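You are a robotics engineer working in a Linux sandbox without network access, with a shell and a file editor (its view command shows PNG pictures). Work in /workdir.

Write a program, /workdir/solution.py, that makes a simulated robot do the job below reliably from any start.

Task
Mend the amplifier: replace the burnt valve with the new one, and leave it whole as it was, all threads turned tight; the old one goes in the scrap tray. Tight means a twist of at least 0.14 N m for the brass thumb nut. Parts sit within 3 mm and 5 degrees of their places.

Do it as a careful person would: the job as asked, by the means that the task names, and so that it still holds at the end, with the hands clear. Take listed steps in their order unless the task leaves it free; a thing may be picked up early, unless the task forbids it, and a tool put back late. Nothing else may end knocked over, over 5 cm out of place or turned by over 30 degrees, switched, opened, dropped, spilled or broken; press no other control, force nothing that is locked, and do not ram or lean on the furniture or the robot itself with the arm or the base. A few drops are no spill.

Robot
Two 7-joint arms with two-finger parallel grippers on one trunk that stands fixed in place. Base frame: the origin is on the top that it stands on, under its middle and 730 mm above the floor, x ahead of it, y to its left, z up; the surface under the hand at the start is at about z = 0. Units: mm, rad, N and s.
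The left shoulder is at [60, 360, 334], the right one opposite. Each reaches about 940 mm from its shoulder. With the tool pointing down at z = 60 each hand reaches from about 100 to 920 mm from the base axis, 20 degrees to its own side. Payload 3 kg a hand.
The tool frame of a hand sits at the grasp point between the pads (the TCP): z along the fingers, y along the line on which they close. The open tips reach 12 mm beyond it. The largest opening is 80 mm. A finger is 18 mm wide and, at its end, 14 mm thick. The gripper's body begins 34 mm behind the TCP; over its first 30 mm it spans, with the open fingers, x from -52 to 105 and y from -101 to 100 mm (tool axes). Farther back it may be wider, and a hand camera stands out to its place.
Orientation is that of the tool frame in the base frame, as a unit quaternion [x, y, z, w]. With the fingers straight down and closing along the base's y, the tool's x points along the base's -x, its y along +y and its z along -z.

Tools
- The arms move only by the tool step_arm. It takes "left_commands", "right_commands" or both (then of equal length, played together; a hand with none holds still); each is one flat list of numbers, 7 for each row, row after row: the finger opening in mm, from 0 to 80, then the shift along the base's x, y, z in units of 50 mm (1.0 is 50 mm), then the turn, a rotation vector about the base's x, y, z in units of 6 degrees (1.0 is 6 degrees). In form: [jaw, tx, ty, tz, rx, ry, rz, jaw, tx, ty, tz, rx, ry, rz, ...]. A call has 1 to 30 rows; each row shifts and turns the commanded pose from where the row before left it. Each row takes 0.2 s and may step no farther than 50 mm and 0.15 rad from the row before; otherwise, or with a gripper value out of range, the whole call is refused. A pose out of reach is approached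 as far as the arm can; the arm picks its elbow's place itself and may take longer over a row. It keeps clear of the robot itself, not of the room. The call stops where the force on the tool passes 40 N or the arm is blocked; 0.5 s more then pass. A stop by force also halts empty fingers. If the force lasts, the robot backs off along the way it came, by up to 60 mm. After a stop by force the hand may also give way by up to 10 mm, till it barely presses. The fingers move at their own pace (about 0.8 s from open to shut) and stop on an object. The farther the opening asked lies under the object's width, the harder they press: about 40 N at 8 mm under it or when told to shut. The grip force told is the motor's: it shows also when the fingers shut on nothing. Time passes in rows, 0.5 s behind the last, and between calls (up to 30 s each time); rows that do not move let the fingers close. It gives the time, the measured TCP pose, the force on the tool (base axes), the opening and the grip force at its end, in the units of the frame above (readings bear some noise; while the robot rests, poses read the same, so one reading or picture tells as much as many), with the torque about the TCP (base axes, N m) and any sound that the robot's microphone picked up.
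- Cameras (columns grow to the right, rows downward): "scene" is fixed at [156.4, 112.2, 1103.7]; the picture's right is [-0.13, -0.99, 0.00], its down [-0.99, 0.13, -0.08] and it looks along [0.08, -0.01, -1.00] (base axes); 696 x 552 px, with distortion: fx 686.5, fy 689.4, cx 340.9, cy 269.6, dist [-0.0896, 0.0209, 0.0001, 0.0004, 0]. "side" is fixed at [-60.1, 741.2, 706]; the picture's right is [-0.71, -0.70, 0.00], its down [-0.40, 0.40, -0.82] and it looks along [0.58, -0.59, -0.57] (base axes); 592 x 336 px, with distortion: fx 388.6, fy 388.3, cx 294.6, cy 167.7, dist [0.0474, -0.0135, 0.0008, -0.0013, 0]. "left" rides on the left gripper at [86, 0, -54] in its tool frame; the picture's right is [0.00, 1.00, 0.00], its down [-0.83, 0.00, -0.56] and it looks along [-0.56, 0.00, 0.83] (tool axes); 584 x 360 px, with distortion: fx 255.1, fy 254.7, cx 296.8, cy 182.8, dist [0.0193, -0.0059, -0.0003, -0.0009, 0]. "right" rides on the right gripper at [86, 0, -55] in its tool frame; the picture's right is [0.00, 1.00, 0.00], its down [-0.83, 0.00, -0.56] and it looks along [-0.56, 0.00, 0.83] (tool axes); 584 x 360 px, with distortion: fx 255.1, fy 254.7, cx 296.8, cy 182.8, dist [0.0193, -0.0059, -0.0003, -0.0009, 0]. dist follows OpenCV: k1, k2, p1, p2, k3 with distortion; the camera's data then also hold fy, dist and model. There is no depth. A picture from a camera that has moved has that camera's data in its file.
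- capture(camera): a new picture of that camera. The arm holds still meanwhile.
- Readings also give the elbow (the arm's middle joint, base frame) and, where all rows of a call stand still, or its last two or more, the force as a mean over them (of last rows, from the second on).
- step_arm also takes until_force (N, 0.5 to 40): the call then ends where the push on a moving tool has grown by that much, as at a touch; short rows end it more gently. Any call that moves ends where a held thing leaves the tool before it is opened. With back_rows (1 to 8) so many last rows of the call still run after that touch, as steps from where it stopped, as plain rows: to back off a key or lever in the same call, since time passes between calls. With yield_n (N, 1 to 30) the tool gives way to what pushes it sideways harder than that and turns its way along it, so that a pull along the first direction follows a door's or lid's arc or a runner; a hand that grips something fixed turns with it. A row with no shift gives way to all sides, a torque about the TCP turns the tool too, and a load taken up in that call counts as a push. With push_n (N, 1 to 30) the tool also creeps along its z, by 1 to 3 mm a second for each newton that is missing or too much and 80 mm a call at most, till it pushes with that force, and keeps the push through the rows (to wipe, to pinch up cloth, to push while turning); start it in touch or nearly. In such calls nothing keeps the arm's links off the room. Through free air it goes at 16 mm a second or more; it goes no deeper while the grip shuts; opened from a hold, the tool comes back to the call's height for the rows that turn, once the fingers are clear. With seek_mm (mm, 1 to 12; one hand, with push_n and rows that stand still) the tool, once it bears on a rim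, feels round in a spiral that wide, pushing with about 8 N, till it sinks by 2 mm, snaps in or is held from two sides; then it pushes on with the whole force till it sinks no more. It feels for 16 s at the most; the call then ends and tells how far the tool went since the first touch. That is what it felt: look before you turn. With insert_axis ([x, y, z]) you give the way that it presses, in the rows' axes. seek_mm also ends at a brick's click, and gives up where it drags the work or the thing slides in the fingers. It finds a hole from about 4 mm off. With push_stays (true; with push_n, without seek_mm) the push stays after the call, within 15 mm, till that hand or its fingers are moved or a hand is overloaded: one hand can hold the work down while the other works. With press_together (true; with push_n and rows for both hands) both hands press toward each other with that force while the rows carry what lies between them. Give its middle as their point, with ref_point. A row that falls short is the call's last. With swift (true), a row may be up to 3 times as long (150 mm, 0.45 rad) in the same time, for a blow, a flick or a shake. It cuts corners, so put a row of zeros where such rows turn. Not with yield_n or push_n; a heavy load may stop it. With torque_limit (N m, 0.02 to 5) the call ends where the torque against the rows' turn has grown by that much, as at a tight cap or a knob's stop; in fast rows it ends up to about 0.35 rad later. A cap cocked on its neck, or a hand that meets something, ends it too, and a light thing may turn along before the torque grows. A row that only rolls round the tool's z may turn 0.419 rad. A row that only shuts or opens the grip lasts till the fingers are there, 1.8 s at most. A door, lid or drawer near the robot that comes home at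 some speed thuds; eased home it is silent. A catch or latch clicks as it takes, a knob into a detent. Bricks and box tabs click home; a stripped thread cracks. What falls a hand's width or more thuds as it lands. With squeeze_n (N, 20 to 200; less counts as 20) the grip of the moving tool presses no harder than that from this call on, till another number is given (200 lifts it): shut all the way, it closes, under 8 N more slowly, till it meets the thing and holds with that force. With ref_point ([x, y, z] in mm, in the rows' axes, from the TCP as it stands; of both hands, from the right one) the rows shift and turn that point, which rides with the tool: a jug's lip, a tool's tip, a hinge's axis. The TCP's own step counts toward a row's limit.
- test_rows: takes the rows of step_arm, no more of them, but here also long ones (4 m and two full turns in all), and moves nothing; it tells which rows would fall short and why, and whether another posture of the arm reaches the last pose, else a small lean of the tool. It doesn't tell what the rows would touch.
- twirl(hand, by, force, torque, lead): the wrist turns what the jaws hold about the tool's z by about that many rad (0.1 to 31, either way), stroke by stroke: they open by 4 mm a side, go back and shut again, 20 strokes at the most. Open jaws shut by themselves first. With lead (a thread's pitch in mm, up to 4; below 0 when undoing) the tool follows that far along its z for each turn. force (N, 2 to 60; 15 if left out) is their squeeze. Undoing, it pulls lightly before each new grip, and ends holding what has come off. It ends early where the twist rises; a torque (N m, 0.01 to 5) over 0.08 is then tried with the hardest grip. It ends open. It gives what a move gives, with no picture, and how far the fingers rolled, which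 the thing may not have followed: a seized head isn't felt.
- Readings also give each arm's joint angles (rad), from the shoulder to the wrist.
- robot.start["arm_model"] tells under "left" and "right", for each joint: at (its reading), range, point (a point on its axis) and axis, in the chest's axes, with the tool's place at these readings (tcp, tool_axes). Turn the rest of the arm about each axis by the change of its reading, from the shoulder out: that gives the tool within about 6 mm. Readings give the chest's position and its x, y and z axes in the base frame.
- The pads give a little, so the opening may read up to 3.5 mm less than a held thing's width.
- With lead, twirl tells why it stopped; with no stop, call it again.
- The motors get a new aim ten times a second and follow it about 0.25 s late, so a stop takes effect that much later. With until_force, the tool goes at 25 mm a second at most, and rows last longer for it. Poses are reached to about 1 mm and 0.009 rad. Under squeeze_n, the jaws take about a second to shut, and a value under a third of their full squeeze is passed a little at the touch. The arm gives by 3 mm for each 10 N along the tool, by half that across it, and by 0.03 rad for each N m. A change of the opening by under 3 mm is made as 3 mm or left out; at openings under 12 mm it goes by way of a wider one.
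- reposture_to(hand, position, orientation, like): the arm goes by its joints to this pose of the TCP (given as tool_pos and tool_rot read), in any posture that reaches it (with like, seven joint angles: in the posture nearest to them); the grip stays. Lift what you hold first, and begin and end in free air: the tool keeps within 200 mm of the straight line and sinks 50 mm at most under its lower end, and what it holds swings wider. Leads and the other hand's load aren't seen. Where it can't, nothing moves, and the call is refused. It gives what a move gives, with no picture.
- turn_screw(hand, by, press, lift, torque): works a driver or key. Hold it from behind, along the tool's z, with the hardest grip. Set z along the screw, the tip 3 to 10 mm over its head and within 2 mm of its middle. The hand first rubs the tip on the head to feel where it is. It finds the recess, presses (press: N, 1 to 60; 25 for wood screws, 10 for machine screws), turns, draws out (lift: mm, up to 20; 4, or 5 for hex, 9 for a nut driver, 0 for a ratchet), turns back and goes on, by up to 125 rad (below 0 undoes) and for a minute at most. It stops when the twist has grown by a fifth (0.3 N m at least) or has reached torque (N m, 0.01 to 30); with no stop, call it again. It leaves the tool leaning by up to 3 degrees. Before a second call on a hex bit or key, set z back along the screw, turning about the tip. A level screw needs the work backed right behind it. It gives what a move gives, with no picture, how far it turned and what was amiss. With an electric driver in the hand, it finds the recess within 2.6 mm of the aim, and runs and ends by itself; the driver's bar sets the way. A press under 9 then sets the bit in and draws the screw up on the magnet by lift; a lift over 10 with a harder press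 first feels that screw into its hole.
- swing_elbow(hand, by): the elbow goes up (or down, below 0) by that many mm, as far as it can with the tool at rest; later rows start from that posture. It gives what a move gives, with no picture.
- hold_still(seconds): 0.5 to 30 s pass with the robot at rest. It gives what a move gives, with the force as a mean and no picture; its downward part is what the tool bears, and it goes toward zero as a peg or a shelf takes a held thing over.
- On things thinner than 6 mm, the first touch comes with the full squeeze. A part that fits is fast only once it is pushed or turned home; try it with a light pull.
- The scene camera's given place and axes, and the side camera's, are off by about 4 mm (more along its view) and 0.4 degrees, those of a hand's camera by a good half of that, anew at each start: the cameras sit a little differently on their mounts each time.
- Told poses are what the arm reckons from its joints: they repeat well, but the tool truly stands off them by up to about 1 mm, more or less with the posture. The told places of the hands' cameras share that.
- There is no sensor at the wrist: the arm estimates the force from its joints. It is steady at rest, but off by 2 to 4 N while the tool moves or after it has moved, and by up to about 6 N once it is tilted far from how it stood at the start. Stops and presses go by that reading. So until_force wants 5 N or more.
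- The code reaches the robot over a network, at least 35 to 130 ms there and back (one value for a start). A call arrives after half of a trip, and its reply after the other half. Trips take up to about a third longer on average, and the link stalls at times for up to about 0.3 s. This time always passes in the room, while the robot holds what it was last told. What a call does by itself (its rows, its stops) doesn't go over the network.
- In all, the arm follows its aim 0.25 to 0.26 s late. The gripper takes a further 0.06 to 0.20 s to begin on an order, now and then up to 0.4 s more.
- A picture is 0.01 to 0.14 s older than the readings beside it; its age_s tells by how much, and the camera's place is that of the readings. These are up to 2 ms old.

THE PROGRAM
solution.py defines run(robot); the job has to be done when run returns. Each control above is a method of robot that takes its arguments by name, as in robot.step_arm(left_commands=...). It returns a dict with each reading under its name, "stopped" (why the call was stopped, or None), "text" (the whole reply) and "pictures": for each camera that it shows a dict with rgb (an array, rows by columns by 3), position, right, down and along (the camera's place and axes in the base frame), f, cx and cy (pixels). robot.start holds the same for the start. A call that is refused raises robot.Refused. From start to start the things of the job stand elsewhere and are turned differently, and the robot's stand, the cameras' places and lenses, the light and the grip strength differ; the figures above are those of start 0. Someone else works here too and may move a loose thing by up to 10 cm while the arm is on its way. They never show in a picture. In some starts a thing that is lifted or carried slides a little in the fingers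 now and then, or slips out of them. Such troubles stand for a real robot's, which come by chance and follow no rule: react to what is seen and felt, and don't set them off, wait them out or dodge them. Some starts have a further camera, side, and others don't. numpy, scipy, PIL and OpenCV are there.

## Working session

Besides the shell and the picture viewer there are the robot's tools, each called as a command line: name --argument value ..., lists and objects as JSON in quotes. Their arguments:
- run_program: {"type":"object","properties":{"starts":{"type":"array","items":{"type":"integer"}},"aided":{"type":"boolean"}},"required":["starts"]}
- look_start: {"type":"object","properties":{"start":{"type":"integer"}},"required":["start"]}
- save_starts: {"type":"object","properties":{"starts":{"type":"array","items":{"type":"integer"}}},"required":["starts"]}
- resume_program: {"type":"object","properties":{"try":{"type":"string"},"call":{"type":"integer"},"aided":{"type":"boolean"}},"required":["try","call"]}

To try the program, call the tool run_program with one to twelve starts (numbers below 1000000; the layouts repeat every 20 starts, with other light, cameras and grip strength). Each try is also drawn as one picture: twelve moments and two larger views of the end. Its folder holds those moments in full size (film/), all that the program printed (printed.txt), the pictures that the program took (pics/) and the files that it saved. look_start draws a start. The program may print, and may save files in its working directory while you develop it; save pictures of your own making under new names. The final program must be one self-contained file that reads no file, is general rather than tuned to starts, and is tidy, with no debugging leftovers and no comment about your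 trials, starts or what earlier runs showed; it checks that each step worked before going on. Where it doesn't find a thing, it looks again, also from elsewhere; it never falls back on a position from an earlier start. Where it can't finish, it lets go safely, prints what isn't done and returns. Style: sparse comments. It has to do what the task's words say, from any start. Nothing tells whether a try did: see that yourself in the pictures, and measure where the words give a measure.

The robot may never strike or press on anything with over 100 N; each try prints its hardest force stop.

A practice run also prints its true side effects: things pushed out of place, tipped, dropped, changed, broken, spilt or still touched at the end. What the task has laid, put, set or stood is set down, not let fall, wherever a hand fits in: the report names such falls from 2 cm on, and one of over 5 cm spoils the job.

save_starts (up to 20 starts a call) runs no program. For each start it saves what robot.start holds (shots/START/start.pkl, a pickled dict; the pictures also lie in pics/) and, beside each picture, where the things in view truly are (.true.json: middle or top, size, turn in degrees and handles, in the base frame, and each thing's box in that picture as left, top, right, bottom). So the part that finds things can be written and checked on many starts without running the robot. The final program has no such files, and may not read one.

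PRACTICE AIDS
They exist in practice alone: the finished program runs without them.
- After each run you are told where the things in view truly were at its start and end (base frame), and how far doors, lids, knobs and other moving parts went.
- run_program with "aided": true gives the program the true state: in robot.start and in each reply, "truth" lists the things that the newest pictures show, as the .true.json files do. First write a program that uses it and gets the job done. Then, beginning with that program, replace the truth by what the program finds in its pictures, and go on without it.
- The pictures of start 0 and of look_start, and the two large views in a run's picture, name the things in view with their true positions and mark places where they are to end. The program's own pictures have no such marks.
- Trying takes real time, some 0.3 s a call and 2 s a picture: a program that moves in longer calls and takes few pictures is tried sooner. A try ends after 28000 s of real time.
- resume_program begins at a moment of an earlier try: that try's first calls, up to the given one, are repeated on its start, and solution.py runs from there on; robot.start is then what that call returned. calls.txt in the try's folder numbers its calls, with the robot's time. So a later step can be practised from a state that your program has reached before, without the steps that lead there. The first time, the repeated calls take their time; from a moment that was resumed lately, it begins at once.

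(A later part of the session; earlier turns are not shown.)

View /workdir/v/scene_all.png

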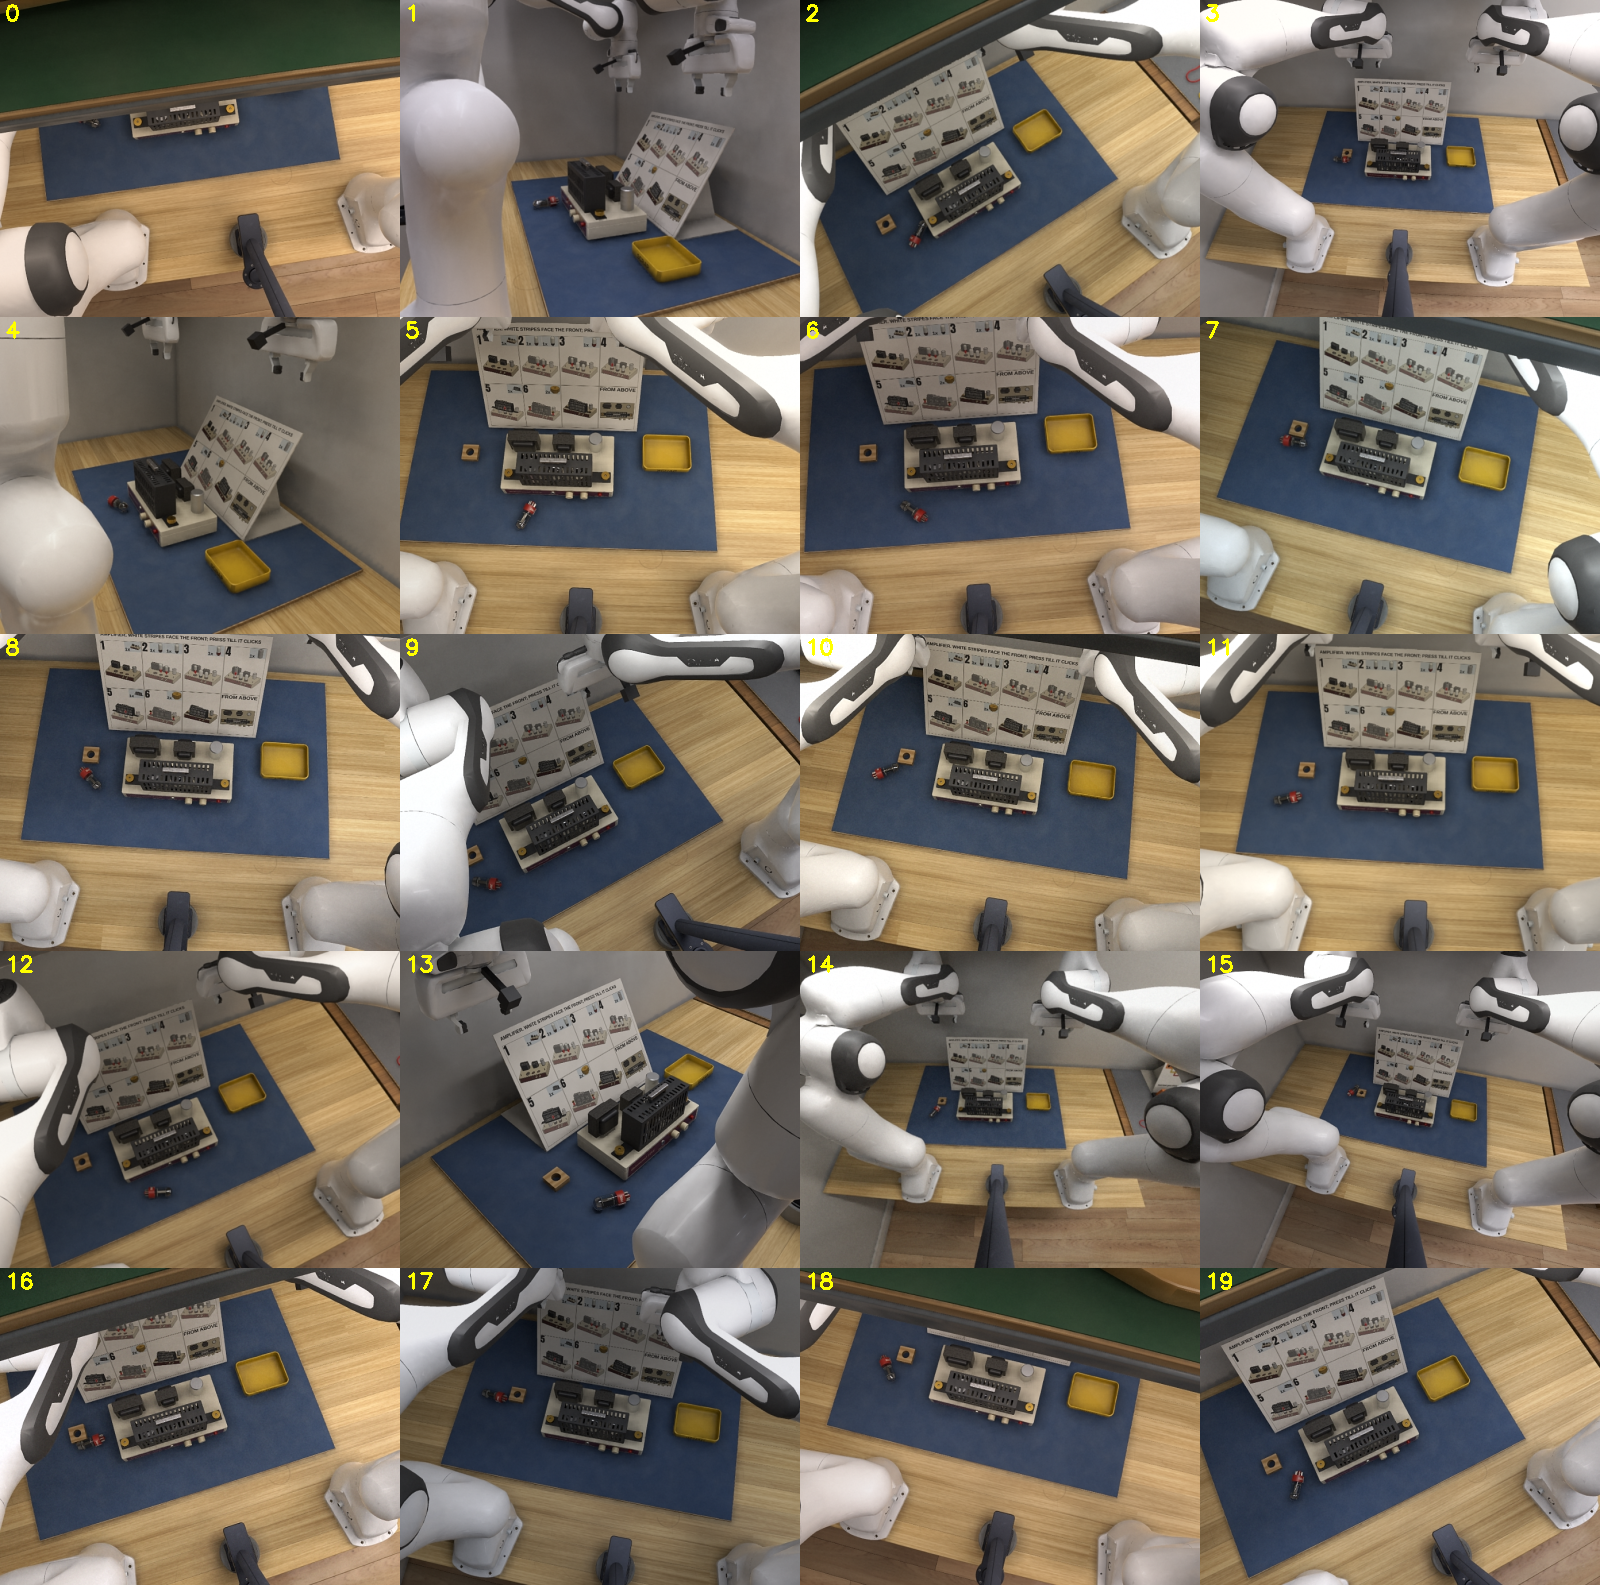

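View /workdir/v/side_all.png

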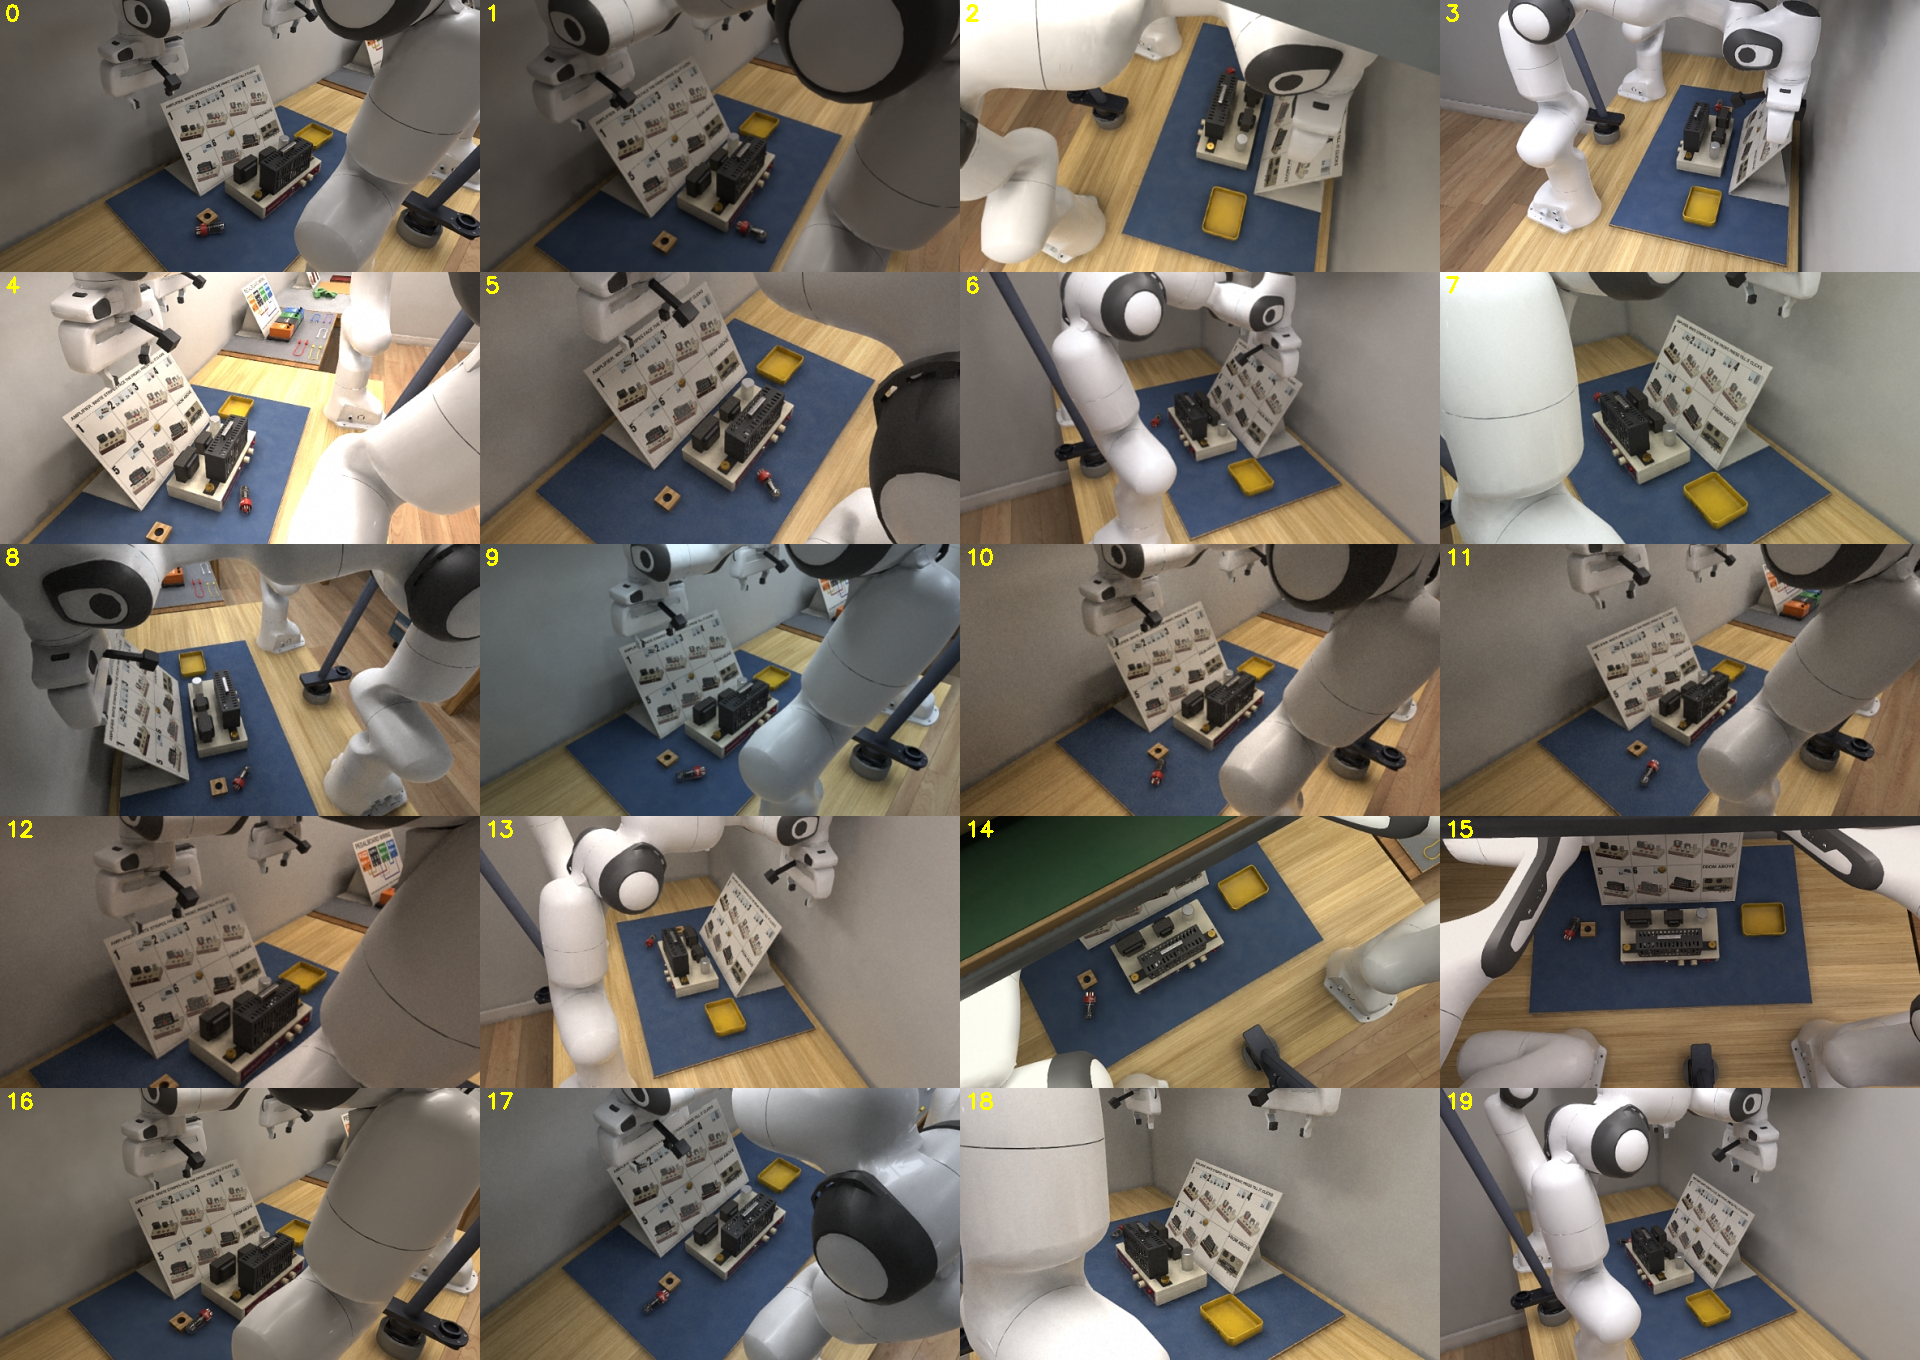

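```bash
cd /workdir; python3 -c "
import json,pickle
for i in range(20):
    T=json.load(open(f'shots/{i}/pics/000_scene.true.json'))['things']
    s=pickle.load(open(f'shots/{i}/start.pkl','rb'))
    print('==',i,s['left_tool_pos'],s['right_tool_pos'],s['chest position'], list(s['pictures']))
    print('  '+' | '.join(f\"{t['name']} {[int(x) for x in t.get('centre',t.get('top'))]} {t['yaw']:.0f}\"+(f\" t{t['tilt']}\" if t.get('tilt') else '')+(f\" s{[int(x) for x in t['size']]}\" if i<4 or 'valve' in t['name'] and 'cage' not in t['name'] and 0 else '') for t in T if 'centre' in t))
"
```

```text
== 0 [555.3, 409.3, 363.6] [568.3, -105.6, 405.8] [-0.0, 0.1, 334.0] ['scene', 'right', 'left', 'side']
  valve cage [352, 125, 117] -90 s[275, 56, 114] | new valve [389, 397, 25] -123 t92 s[30, 30, 82] | output valve [352, 125, 93] -90 s[35, 35, 94] | rectifier valve [352, 69, 90] -90 s[30, 30, 88] | valve shield [352, 181, 98] -90 s[40, 40, 76] | brass thumb nut [352, 249, 70] -90 s[21, 21, 14] | brass thumb nut [352, 1, 70] -90 s[21, 21, 14] | leaflet [604, 125, 143] -90 s[420, 193, 265] | scrap tray [439, -165, 24] -90 s[130, 100, 28] | amplifier chassis [385, 125, 66] -90 s[290, 170, 112]
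== 1 [564.6, 316.3, 353.4] [575.8, -151.0, 365.3] [-0.0, -0.1, 334.0] ['scene', 'right', 'left', 'side']
  valve cage [352, 75, 117] -90 s[275, 56, 114] | new valve [261, 184, 25] -173 t92 s[30, 30, 82] | output valve [352, 75, 93] -90 s[35, 35, 94] | rectifier valve [352, 19, 90] -90 s[30, 30, 88] | valve shield [352, 131, 98] -90 s[40, 40, 76] | brass thumb nut [352, 199, 70] -90 s[21, 21, 14] | brass thumb nut [352, -49, 70] -90 s[21, 21, 14] | leaflet [604, 75, 143] -90 s[420, 193, 265] | scrap tray [439, -215, 24] -90 s[130, 100, 28] | amplifier chassis [385, 75, 66] -90 s[290, 170, 112] | blue job board [440, 75, 13] -90 s[840, 525, 25]
== 2 [580.6, 333.4, 390.9] [529.1, -124.6, 425.7] [-0.2, 0.1, 334.0] ['scene', 'right', 'left', 'side']
  valve cage [352, 75, 117] -90 s[275, 56, 114] | new valve [353, 257, 25] -56 t92 s[30, 30, 82] | output valve [352, 75, 93] -90 s[35, 35, 94] | rectifier valve [352, 19, 90] -90 s[30, 30, 88] | valve shield [352, 131, 98] -90 s[40, 40, 76] | brass thumb nut [352, 199, 70] -90 s[21, 21, 14] | brass thumb nut [352, -49, 70] -90 s[21, 21, 14] | leaflet [604, 75, 143] -90 s[420, 193, 265] | scrap tray [439, -215, 24] -90 s[130, 100, 28] | amplifier chassis [385, 75, 66] -90 s[290, 170, 112]
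== 3 [602.6, 165.1, 390.6] [603.6, -300.6, 389.8] [0.0, -0.0, 334.1] ['scene', 'right', 'left', 'side']
  valve cage [352, 25, 117] -90 s[275, 56, 114] | new valve [390, 294, 25] 89 t92 s[30, 30, 82] | output valve [352, 25, 93] -90 s[35, 35, 94] | rectifier valve [353, -31, 90] -90 s[30, 30, 88] | valve shield [352, 81, 98] -90 s[40, 40, 76] | brass thumb nut [352, 149, 70] -90 s[21, 21, 14] | brass thumb nut [353, -99, 70] -90 s[21, 21, 14] | leaflet [604, 25, 143] -90 s[420, 193, 265] | scrap tray [440, -265, 24] -90 s[130, 100, 28] | amplifier chassis [385, 25, 66] -90 s[290, 170, 112] | blue job board [440, 25, 13] -90 s[840, 525, 25]
== 4 [459.2, 267.2, 425.1] [605.7, -131.8, 421.0] [0.1, -0.1, 334.0] ['scene', 'right', 'left', 'side']
  valve cage [352, 75, 117] -90 | new valve [268, 166, 25] -68 t92 | output valve [352, 75, 93] -90 | rectifier valve [352, 19, 90] -90 | valve shield [352, 131, 98] -90 | brass thumb nut [352, 199, 70] -90 | brass thumb nut [352, -49, 70] -90 | leaflet [604, 75, 143] -90 | amplifier chassis [385, 75, 66] -90 | scrap tray [439, -215, 24] -90
== 5 [497.4, 230.4, 431.1] [472.6, -109.7, 455.6] [0.2, 0.0, 333.9] ['scene', 'right', 'left', 'side']
  valve cage [352, 75, 117] -90 | new valve [255, 154, 25] 155 t92 | output valve [352, 75, 93] -90 | rectifier valve [352, 19, 90] -90 | valve shield [352, 131, 98] -90 | brass thumb nut [352, 199, 70] -90 | brass thumb nut [353, -49, 70] -90 | leaflet [604, 75, 143] -90 | amplifier chassis [385, 75, 66] -90
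== 6 [599.5, 158.8, 355.9] [503.2, -208.4, 354.3] [0.1, -0.1, 334.0] ['scene', 'right', 'left', 'side']
  valve cage [352, 25, 117] -90 | new valve [262, 155, 25] 53 t92 | output valve [352, 25, 93] -90 | rectifier valve [352, -31, 90] -90 | valve shield [352, 81, 98] -90 | brass thumb nut [352, 149, 70] -90 | brass thumb nut [352, -99, 70] -90 | leaflet [604, 25, 143] -90 | scrap tray [439, -265, 24] -90 | amplifier chassis [385, 25, 66] -90 | blue job board [440, 25, 13] -90
== 7 [590.8, 368.7, 417.9] [606.2, -137.5, 439.6] [-0.1, 0.1, 333.8] ['scene', 'right', 'left', 'side']
  valve cage [352, 75, 117] -90 | new valve [386, 324, 25] -87 t92 | output valve [352, 75, 93] -90 | rectifier valve [352, 19, 90] -90 | valve shield [352, 131, 98] -90 | brass thumb nut [352, 199, 70] -90 | brass thumb nut [352, -49, 70] -90 | leaflet [604, 75, 143] -90
== 8 [607.0, 254.5, 433.5] [583.7, -282.7, 384.6] [0.1, -0.0, 333.9] ['scene', 'right', 'left', 'side']
  valve cage [352, 25, 117] -90 | new valve [358, 267, 25] -133 t92 | output valve [352, 25, 93] -90 | rectifier valve [352, -31, 90] -90 | valve shield [352, 81, 98] -90 | brass thumb nut [352, 149, 70] -90 | brass thumb nut [352, -99, 70] -90 | scrap tray [439, -265, 24] -90 | leaflet [604, 25, 143] -90
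== 9 [503.5, 311.2, 354.7] [481.6, -62.9, 410.9] [0.1, -0.0, 334.1] ['scene', 'right', 'left', 'side']
  valve cage [352, 125, 117] -90 | new valve [338, 370, 25] 54 t92 | output valve [352, 125, 93] -90 | rectifier valve [352, 69, 90] -90 | valve shield [352, 181, 98] -90 | brass thumb nut [352, 249, 70] -90 | brass thumb nut [352, 1, 70] -90 | leaflet [604, 125, 143] -90 | amplifier chassis [385, 125, 66] -90 | blue job board [440, 125, 13] -90 | scrap tray [439, -165, 24] -90
== 10 [503.5, 309.7, 374.1] [530.3, -190.1, 383.4] [0.0, -0.1, 333.9] ['scene', 'right', 'left', 'side']
  valve cage [352, 75, 117] -90 | new valve [373, 374, 25] -60 t92 | output valve [352, 75, 93] -90 | rectifier valve [352, 19, 90] -90 | valve shield [352, 131, 98] -90 | brass thumb nut [352, 199, 70] -90 | brass thumb nut [352, -49, 70] -90 | scrap tray [439, -215, 24] -90 | leaflet [604, 75, 143] -90 | amplifier chassis [385, 75, 66] -90 | blue job board [440, 75, 13] -90
== 11 [490.7, 283.8, 459.0] [555.5, -186.0, 398.7] [0.1, -0.0, 333.9] ['scene', 'right', 'left', 'side']
  valve cage [352, 75, 117] -90 | new valve [337, 367, 25] 105 t92 | output valve [352, 75, 93] -90 | rectifier valve [352, 19, 90] -90 | valve shield [352, 131, 98] -90 | brass thumb nut [352, 199, 70] -90 | brass thumb nut [352, -49, 70] -90 | scrap tray [439, -215, 24] -90 | leaflet [604, 75, 143] -90
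== 12 [486.7, 251.6, 367.2] [569.5, -215.7, 353.6] [-0.1, 0.2, 334.2] ['scene', 'right', 'left', 'side']
  valve cage [352, 75, 117] -90 | new valve [253, 147, 25] -111 t92 | output valve [352, 75, 93] -90 | rectifier valve [352, 19, 90] -90 | valve shield [352, 131, 98] -90 | brass thumb nut [352, 199, 70] -90 | brass thumb nut [353, -49, 70] -90 | leaflet [604, 75, 143] -90 | scrap tray [440, -215, 24] -90 | amplifier chassis [385, 75, 66] -90 | blue job board [440, 75, 13] -90
== 13 [556.7, 350.2, 385.8] [648.3, -220.9, 440.4] [-0.1, 0.1, 334.0] ['scene', 'right', 'left', 'side']
  valve cage [352, 75, 117] -90 | new valve [297, 283, 25] 60 t92 | output valve [352, 75, 93] -90 | rectifier valve [352, 19, 90] -90 | valve shield [352, 131, 98] -90 | brass thumb nut [352, 199, 70] -90 | brass thumb nut [353, -49, 70] -90 | leaflet [604, 75, 143] -90
== 14 [627.1, 260.4, 396.4] [506.1, -204.2, 435.2] [0.0, -0.1, 333.9] ['scene', 'right', 'left', 'side']
  valve cage [352, 75, 117] -90 | new valve [356, 353, 25] 150 t92 | output valve [352, 75, 93] -90 | rectifier valve [352, 19, 90] -90 | valve shield [352, 131, 98] -90 | brass thumb nut [352, 199, 70] -90 | brass thumb nut [352, -49, 70] -90 | leaflet [604, 75, 143] -90 | scrap tray [439, -215, 24] -90
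== 15 [467.9, 304.2, 437.5] [565.3, -161.4, 393.0] [-0.1, -0.0, 333.9] ['scene', 'right', 'left', 'side']
  valve cage [352, 75, 117] -90 | new valve [432, 372, 25] -25 t92 | output valve [352, 75, 93] -90 | rectifier valve [352, 19, 90] -90 | valve shield [352, 131, 98] -90 | brass thumb nut [352, 199, 70] -90 | brass thumb nut [352, -49, 70] -90 | leaflet [604, 75, 143] -90 | scrap tray [439, -215, 24] -90
== 16 [513.8, 245.6, 364.4] [555.4, -240.0, 365.0] [0.0, 0.1, 333.9] ['scene', 'right', 'left', 'side']
  valve cage [352, 75, 117] -90 | new valve [392, 295, 25] 93 t92 | output valve [352, 75, 93] -90 | rectifier valve [352, 19, 90] -90 | valve shield [352, 131, 98] -90 | brass thumb nut [352, 199, 70] -90 | brass thumb nut [353, -49, 70] -90 | leaflet [604, 75, 143] -90 | scrap tray [440, -215, 24] -90 | amplifier chassis [385, 75, 66] -90 | blue job board [440, 75, 13] -90
== 17 [488.4, 310.2, 411.1] [482.0, -48.1, 392.4] [-0.0, -0.1, 334.1] ['scene', 'right', 'left', 'side']
  valve cage [352, 125, 117] -90 | new valve [410, 442, 25] 84 t92 | output valve [352, 125, 93] -90 | rectifier valve [352, 69, 90] -90 | valve shield [352, 181, 98] -90 | brass thumb nut [352, 249, 70] -90 | brass thumb nut [352, 1, 70] -90 | leaflet [604, 125, 143] -90 | scrap tray [439, -165, 24] -90 | amplifier chassis [385, 125, 66] -90 | blue job board [440, 125, 13] -90
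== 18 [504.4, 411.4, 398.7] [600.0, -130.4, 452.5] [0.0, -0.1, 334.0] ['scene', 'right', 'left', 'side']
  valve cage [352, 125, 117] -90 | new valve [376, 413, 25] -143 t92 | output valve [352, 125, 93] -90 | rectifier valve [352, 69, 90] -90 | valve shield [352, 181, 98] -90 | brass thumb nut [352, 249, 70] -90 | brass thumb nut [352, 1, 70] -90 | leaflet [604, 125, 143] -90
== 19 [540.1, 348.0, 448.5] [562.4, -185.0, 459.5] [0.1, -0.0, 334.1] ['scene', 'right', 'left', 'side']
  valve cage [352, 75, 117] -90 | new valve [341, 285, 25] 145 t92 | output valve [352, 75, 93] -90 | rectifier valve [352, 19, 90] -90 | valve shield [352, 131, 98] -90 | brass thumb nut [352, 199, 70] -90 | brass thumb nut [352, -49, 70] -90
```

```bash
cd /workdir; cat > lib0.py <<'EOF'
import numpy as np, cv2, pickle
from scipy.spatial.transform import Rotation as Rot
DOWN = np.diag([-1.0, 1.0, -1.0])
def rz(d): return Rot.from_euler('z', d, degrees=True).as_matrix()
def ry(d): return Rot.from_euler('y', d, degrees=True).as_matrix()
def rx(d): return Rot.from_euler('x', d, degrees=True).as_matrix()
class Arm:
    def __init__(s, robot, side, st):
        s.r, s.side, s.st = robot, side, st
        s.jaw = 80.0 if s.st['last'][side+'_opening']>79 else 0.0
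    def get(s, k): return s.st['last'][s.side+'_'+k]
    @property
    def pos(s): return np.array(s.get('tool_pos'), float)
    @property
    def R(s): return Rot.from_quat(s.get('tool_rot')).as_matrix()
    def call(s, name, **kw):
        o = getattr(s.r, name)(**kw)
        s.st['last'] = {**s.st['last'], **o}
        return o
    def rows(s, p, R, jaw, step, ang):
        d = np.asarray(p, float)-s.pos
        w = Rot.from_matrix(R@s.R.T).as_rotvec()
        n = int(max(1, np.ceil(np.linalg.norm(d)/step), np.ceil(np.linalg.norm(w)/ang)))
        return [[jaw, *(d/n/50), *(w/n/np.radians(6))]]*n
    def play(s, rows, **kw):
        for i in range(0, len(rows), 30):
            o = s.call('step_arm', **{s.side+'_commands': [float(x) for r in rows[i:i+30] for x in r]}, **kw)
            if o['stopped']: break
        return o
    def move(s, p=None, R=None, jaw=None, step=40, ang=0.13, **kw):
        if jaw is not None: s.jaw = jaw
        p = s.pos if p is None else p
        R = s.R if R is None else R
        o = s.play(s.rows(p, R, s.jaw, step, ang), **kw)
        print(s.side, 'move', np.round(p,1), '->', s.pos, 'rerr %.2f'%np.degrees(Rot.from_matrix(R@s.R.T).magnitude()), 'F', s.get('force'), 'T', s.get('torque'), 'op', s.get('opening'), s.get('grip_force'), 'j', s.get('joint angles'), o['stopped'], list(o['pictures']))
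        return o
    def grip(s, jaw, **kw):
        s.jaw = jaw
        o = s.play([[jaw,0,0,0,0,0,0]], **kw)
        print(s.side,'grip',jaw, s.pos, 'F', s.get('force'), 'T', s.get('torque'), 'op', s.get('opening'), s.get('grip_force'), o['stopped'])
        return o
    def shot(s, name=None, cam=None):
        cam = cam or s.side
        o = s.call('capture', camera=cam)
        p = o['pictures'][cam]
        if name:
            cv2.imwrite(name+'.png', p['rgb'][..., ::-1])
            pickle.dump({**p, 'tcp': s.pos, 'R': s.R, 'truth': o.get('truth')}, open(name+'.pkl', 'wb'))
        return p
    def look(s, target, dist, R, **kw):
        along = R@np.array([-0.562,0,0.827])
        cam = np.asarray(target,float)-dist*along
        return s.move(cam-R@np.array([86,0,-54.5]), R, **kw)
EOF
cat > body.py <<'EOF'
def run(robot):
    st = {'last': dict(robot.start)}
    L, Rr = Arm(robot,'left',st), Arm(robot,'right',st)
    print(robot.start.get('truth'))
    y0 = 125
    o = L.move([400,300,380], DOWN)
    print(o['text'])
    Rr.move([400,-250,380], DOWN)
    L.move([400,y0,330], DOWN); L.shot('a0')
    Rt = ry(-25)@DOWN
    L.look([604,y0,150],300,Rt); L.shot('leaf_all')
    for i,(dy,tx,tz) in enumerate([(100,625,185),(0,625,185),(-100,625,185),(-100,565,90),(0,565,90),(100,565,90)]):
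        L.look([tx,y0+dy,tz],165 if tz>100 else 200,Rt if tz>100 else ry(-5)@DOWN); L.shot('leaf%d'%i)
    L.move([400,y0,300], DOWN)
    L.move([360,y0,220], DOWN); L.shot('cage0')
    L.move([360,y0+124,220], DOWN); L.shot('cage1')
    L.move([400,390,200], DOWN); L.shot('v0')
    L.move([389,397,90], DOWN); L.shot('v1')
    L.move([389,397,90], rz(-45)@DOWN); L.shot('v2')
    L.move([389,397,90], rz(-90)@DOWN); L.shot('v3')
    L.move([389,397,90], rz(0)@DOWN)
    L.move([389,397,90], rz(57)@DOWN); L.shot('v4')
    L.move([389,397,90], rz(110)@DOWN); L.shot('v5')
EOF
cat lib0.py body.py > solution.py
```

```text
(no output)
```

run_program --starts '[0]' --aided true

```text
start 0: the program ran to its end; ended at 34 s after 36 calls; force stops 0; side effects: none; picture: runs/002_start0/film.png
truly, at the start (base frame, mm): valve cage middle [352.0, 125.0, 117.0], turned -90.0 degrees; new valve middle [389.0, 397.0, 25.0], turned -123.0 degrees; output valve middle [352.0, 125.0, 93.0], turned -90.0 degrees; rectifier valve middle [352.0, 69.0, 90.0], turned -90.0 degrees; valve shield middle [352.0, 181.0, 98.0], turned -90.0 degrees; brass thumb nut middle [352.0, 249.0, 70.0], turned -90.0 degrees; brass thumb nut middle [352.0, 1.0, 70.0], turned -90.0 degrees; scrap tray top [439.0, -165.0, 14.0], turned -90.0 degrees; leaflet middle [604.0, 125.0, 143.0], turned -90.0 degrees; scrap tray middle [439.0, -165.0, 24.0], turned -90.0 degrees; amplifier chassis middle [385.0, 125.0, 66.0], turned -90.0 degrees
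truly, at the end (base frame, mm): valve cage middle [352.0, 125.0, 117.0], turned -90.0 degrees; new valve middle [389.0, 397.0, 25.0], turned -123.0 degrees; output valve middle [352.0, 125.0, 93.0], turned -90.0 degrees; rectifier valve middle [352.0, 69.0, 90.0], turned -90.0 degrees; valve shield middle [352.0, 181.0, 98.0], turned -90.0 degrees; brass thumb nut middle [352.0, 249.0, 70.0], turned -90.0 degrees; brass thumb nut middle [352.0, 1.0, 70.0], turned -90.0 degrees; scrap tray top [439.0, -165.0, 14.0], turned -90.0 degrees; amplifier chassis middle [385.0, 125.0, 66.0], turned -90.0 degrees; blue job board middle [440.0, 125.0, 13.0], turned -90.0 degrees; leaflet middle [604.0, 125.0, 143.0], turned -90.0 degrees; scrap tray middle [439.0, -165.0, 24.0], turned -90.0 degrees
[-0.185, 0.063, 0.602, 2.34, -0.555, 0.396, 0.887] None []
left move [584.3  25.  256.4] -> [584.   24.6 256.5] rerr 0.24 F [0.8, 1.1, -0.4] T [-0.05, 0.14, 0.08] op 80.0 0.0 j [-0.061, 0.232, 0.665, 2.133, -0.744, 0.564, 1.15] None []
left move [529.   25.  198.2] -> [529.7  25.1 198.7] rerr 0.26 F [1.2, -0.4, -1.3] T [0.12, 0.17, 0.08] op 80.0 0.1 j [-0.126, 0.318, 0.77, 2.149, -0.405, 0.728, 0.908] None []
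left move [529.  125.  198.2] -> [528.9 125.3 197.9] rerr 0.26 F [-1.1, -2.3, -3.0] T [0.31, -0.13, 0.06] op 80.0 0.0 j [-0.311, 0.136, 0.777, 2.349, -0.232, 0.628, 0.648] None []
left move [529.  225.  198.2] -> [528.6 225.6 198. ] rerr 0.23 F [0.0, -2.6, -1.8] T [0.34, -0.03, -0.13] op 80.0 0.1 j [-0.424, -0.002, 0.707, 2.485, -0.042, 0.572, 0.319] None []
left move [400 125 300] -> [400.4 124.1 300.3] rerr 0.53 F [-1.5, -1.4, -1.8] T [0.21, 0.07, -0.01] op 80.0 0.0 j [-0.185, -0.499, 0.756, 2.525, 0.386, 1.031, 0.295] None []
left move [360 125 220] -> [359.6 125.9 219.8] rerr 0.34 F [1.3, -2.3, -1.5] T [0.32, 0.11, 0.08] op 80.0 0.1 j [-0.112, -0.463, 0.826, 2.726, 0.476, 0.796, 0.309] None []
left move [360 249 220] -> [360.4 249.2 220.1] rerr 0.28 F [-0.7, -3.9, -2.8] T [0.41, -0.07, -0.09] op 80.0 0.0 j [-0.155, -0.623, 0.585, 2.901, 0.454, 0.836, 0.023] None []
left move [400 390 200] -> [399.7 389.2 199.7] rerr 0.11 F [-1.3, -2.1, -1.0] T [0.25, -0.07, -0.02] op 80.0 0.0 j [-0.44, -0.438, 0.407, 2.875, 0.265, 0.689, -0.274] None []
left move [389 397  90] -> [389.  396.9  90.2] rerr 0.11 F [-0.9, -1.3, -1.2] T [0.16, -0.03, 0.1] op 80.0 0.0 j [-0.562, -0.028, 0.464, 2.934, 0.042, 0.232, -0.138] None []
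left move [389 397  90] -> [389.3 397.1  90.2] rerr 0.21 F [0.7, -1.3, 0.1] T [0.17, 0.07, 0.06] op 80.0 0.0 j [-0.508, -0.026, 0.408, 2.934, 0.049, 0.23, -0.934] None []
left move [389 397  90] -> [389.3 397.4  90.4] rerr 0.18 F [0.5, -1.8, 0.3] T [0.23, 0.1, 0.07] op 80.0 0.1 j [-0.457, -0.026, 0.358, 2.934, 0.047, 0.234, -1.717] None []
left move [389 397  90] -> [389.  397.1  90.5] rerr 0.36 F [0.0, -1.6, -1.3] T [0.16, 0.13, 0.02] op 80.0 0.0 j [-0.494, -0.028, 0.394, 2.932, 0.044, 0.241, -0.14] None []
left move [389 397  90] -> [389.3 397.3  88.9] rerr 0.40 F [1.1, -1.3, -1.5] T [0.14, 0.18, 0.07] op 80.0 0.0 j [-0.515, -0.021, 0.415, 2.936, 0.051, 0.22, 0.848] None []
left move [389 397  90] -> [388.8 397.   90.1] rerr 0.28 F [0.0, -0.3, -1.3] T [0.04, 0.03, 0.0] op 80.0 0.0 j [-0.536, -0.028, 0.438, 2.934, 0.049, 0.237, 1.777] None []
```

```bash
cd /workdir; ls runs/*; head -c 3500 runs/002_start0/printed.txt; cat > mont.py <<'EOF'
import sys,cv2,numpy as np
# usage: mont.py out cols scale files...
out,cols,sc=sys.argv[1],int(sys.argv[2]),float(sys.argv[3])
ims=[]
for f in sys.argv[4:]:
    im=cv2.imread(f)
    im=cv2.resize(im,None,fx=sc,fy=sc,interpolation=cv2.INTER_CUBIC if sc>1 else cv2.INTER_AREA)
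    cv2.putText(im,'/'.join(f.split('/')[-2:])[:-4],(5,15),0,0.45,(0,255,255),1)
    ims.append(im)
h=max(i.shape[0] for i in ims);w=max(i.shape[1] for i in ims)
ims=[cv2.copyMakeBorder(i,0,h-i.shape[0],0,w-i.shape[1],0) for i in ims]
while len(ims)%cols: ims.append(np.zeros_like(ims[0]))
cv2.imwrite(out,np.vstack([np.hstack(ims[r:r+cols]) for r in range(0,len(ims),cols)]))
EOF
cd runs/002_start0; python3 -c "
import cv2,glob
for f in glob.glob('leaf*.png'):
    cv2.imwrite('/workdir/v/r_'+f,cv2.imread(f)[::-1,::-1])
"; cd /workdir; python3 mont.py v/m.png 2 1.6 v/r_leaf_all.png v/r_leaf0.png v/r_leaf1.png v/r_leaf2.png v/r_leaf5.png v/r_leaf3.png
```

```text
a0.pkl
a0.png
cage0.pkl
cage0.png
cage1.pkl
cage1.png
calls.txt
film
film.png
leaf0.pkl
leaf0.png
leaf1.pkl
leaf1.png
leaf2.pkl
leaf2.png
leaf3.pkl
leaf3.png
leaf4.pkl
leaf4.png
leaf5.pkl
leaf5.png
leaf_all.pkl
leaf_all.png
pics
printed.txt
solution.py
v0.pkl
v0.png
v1.pkl
v1.png
v2.pkl
v2.png
v3.pkl
v3.png
v4.pkl
v4.png
v5.pkl
v5.png
[{'name': 'valve cage', 'centre': [352.0, 125.0, 117.0], 'size': [275.0, 56.0, 114.0], 'yaw': -90.0, 'tilt': 0, 'foot_top_z': [60.0, 174.0]}, {'name': 'new valve', 'centre': [389.0, 397.0, 25.0], 'size': [30.0, 30.0, 82.0], 'yaw': -123.0, 'tilt': 92, 'foot_top_z': [8.0, 41.0]}, {'name': 'output valve', 'centre': [352.0, 125.0, 93.0], 'size': [35.0, 35.0, 94.0], 'yaw': -90.0, 'tilt': 0, 'foot_top_z': [47.0, 140.0]}, {'name': 'rectifier valve', 'centre': [352.0, 69.0, 90.0], 'size': [30.0, 30.0, 88.0], 'yaw': -90.0, 'tilt': 0, 'foot_top_z': [47.0, 134.0]}, {'name': 'valve shield', 'centre': [352.0, 181.0, 98.0], 'size': [40.0, 40.0, 76.0], 'yaw': -90.0, 'tilt': 0, 'foot_top_z': [60.0, 136.0]}, {'name': 'brass thumb nut', 'centre': [352.0, 249.0, 70.0], 'size': [21.0, 21.0, 14.0], 'yaw':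 -90.0, 'tilt': 0, 'foot_top_z': [63.0, 77.0]}, {'name': 'brass thumb nut', 'centre': [352.0, 1.0, 70.0], 'size': [21.0, 21.0, 14.0], 'yaw': -90.0, 'tilt': 0, 'foot_top_z': [63.0, 77.0]}, {'name': 'scrap tray', 'top': [439.0, -165.0, 14.0], 'size': [124.0, 94.0], 'yaw': -90.0}, {'name': 'leaflet', 'centre': [604.0, 125.0, 143.0], 'size': [420.0, 193.0, 265.0], 'yaw': -90.0, 'tilt': 0, 'foot_top_z': [10.0, 275.0]}, {'name': 'scrap tray', 'centre': [439.0, -165.0, 24.0], 'size': [130.0, 100.0, 28.0], 'yaw': -90.0, 'tilt': 0, 'foot_top_z': [10.0, 38.0]}, {'name': 'amplifier chassis', 'centre': [385.0, 125.0, 66.0], 'size': [290.0, 170.0, 112.0], 'yaw': -90.0, 'tilt': 0, 'foot_top_z': [10.0, 122.0]}]
left move [400 300 380] -> [399.3 300.3 380. ] rerr 0.26 F [0.7, -1.2, -1.0] T [0.23, 0.22, 0.08] op 80.0 0.0 j [0.017, -0.686, 0.133, 2.576, 0.086, 1.244, 0.094] None []
time_s: 1.6
left_tool_pos: [399.3, 300.3, 380.0]
left_tool_rot: [0.0, 1.0, 0.001, 0.002]
left_force: [0.7, -1.2, -1.0]
left_torque: [0.23, 0.22, 0.08]
left_opening: 80.0
left_grip_force: 0.0
left_joint angles: [0.017, -0.686, 0.133, 2.576, 0.086, 1.244, 0.094]
left_elbow: [-76.9, 352.0, 630.1]
right_tool_pos: [568.3, -105.6, 405.8]
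right_tool_rot: [0.0, 1.0, 0.0, 0.0]
right_force: [0.8, 0.8, 1.0]
right_torque: [-0.07, 0.07, 0.01]
right_opening: 80.0
right_grip_force: 0.0
right_joint angles: [0.38, 0.023, 0.084, 1.85, -0.002, 1.269, 0.464]
right_elbow: [139.9, -319.9, 647.9]
left joints allow a turn about the tool's z of: [4.887, -2.967]
chest position: [-0.0, 0.1, 334.0]
chest axes: [[1.0, 0.0, 0.0], [0.0, 1.0, 0.0], [0.0, 0.0, 1.0]]
right move [ 400 -250  380] -> [ 400.4 -250.3  379.2] rerr 0.28 F [1.1, 1.4, 0.0] T [0.03, 0.02, 0.14] op 80.0 0.0 j [0.316, -0.634, -0.003, 2.548, 0.0, 1.223, 0.311] None []
left move [400 125 330] -> [400.2 123.7 330.1] rerr 0.16 F [0.8, 0.0, -1.6] T [-0.03, 0.2, 0.05] op 80.0 0.1 j [0.145, -0.443, 0.433, 2.491, 0.206, 1.068, 0.438] None []
left move [447.3 125.  290.6] -> [447.4 125.6 291. ] rerr 0.37 F [-1.7, 0.7, -0.6] T [-0.01, -0.15, 0.1] op 80.0 0.2 j [0.012, -0.44, 0.6, 2.709, 0.002, 0.435, 0.613] None []
left move [584.3 225.  256.4] -> [584.7 225.6 255.4] rerr 0.46 F [-0.4, -1.0, 1.3] T [0.2, 0.04, 0.01] op 80.0 0.1 j [-0.276, -0.045, 0.517, 2.484, -0.297, 0.291, 0.513] None []
left move [584.3 125.  256.4] -> [584.1 124.7 256.5] rerr 0.07 F [0.4, 0.6, 0.2] T [-0.02, 0.19, 0.07] op 80.0 0.0 j [-0.185, 0.063, 0.602, 2.34, -0.555, 0.396, 0.887] None []
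left move [584.3  25.  256.4] -> [584.   24.6 256.5] rerr 0.24 F [0.8, 1.1, -0.4] T [-0.05, 0.14, 0.08] op 80.0 0.0 j [-0.061, 0.232, 0.665, 2.133, -0.744, 0.564, 1.15] None []
left move [529.   25.  198.2] -> 
```

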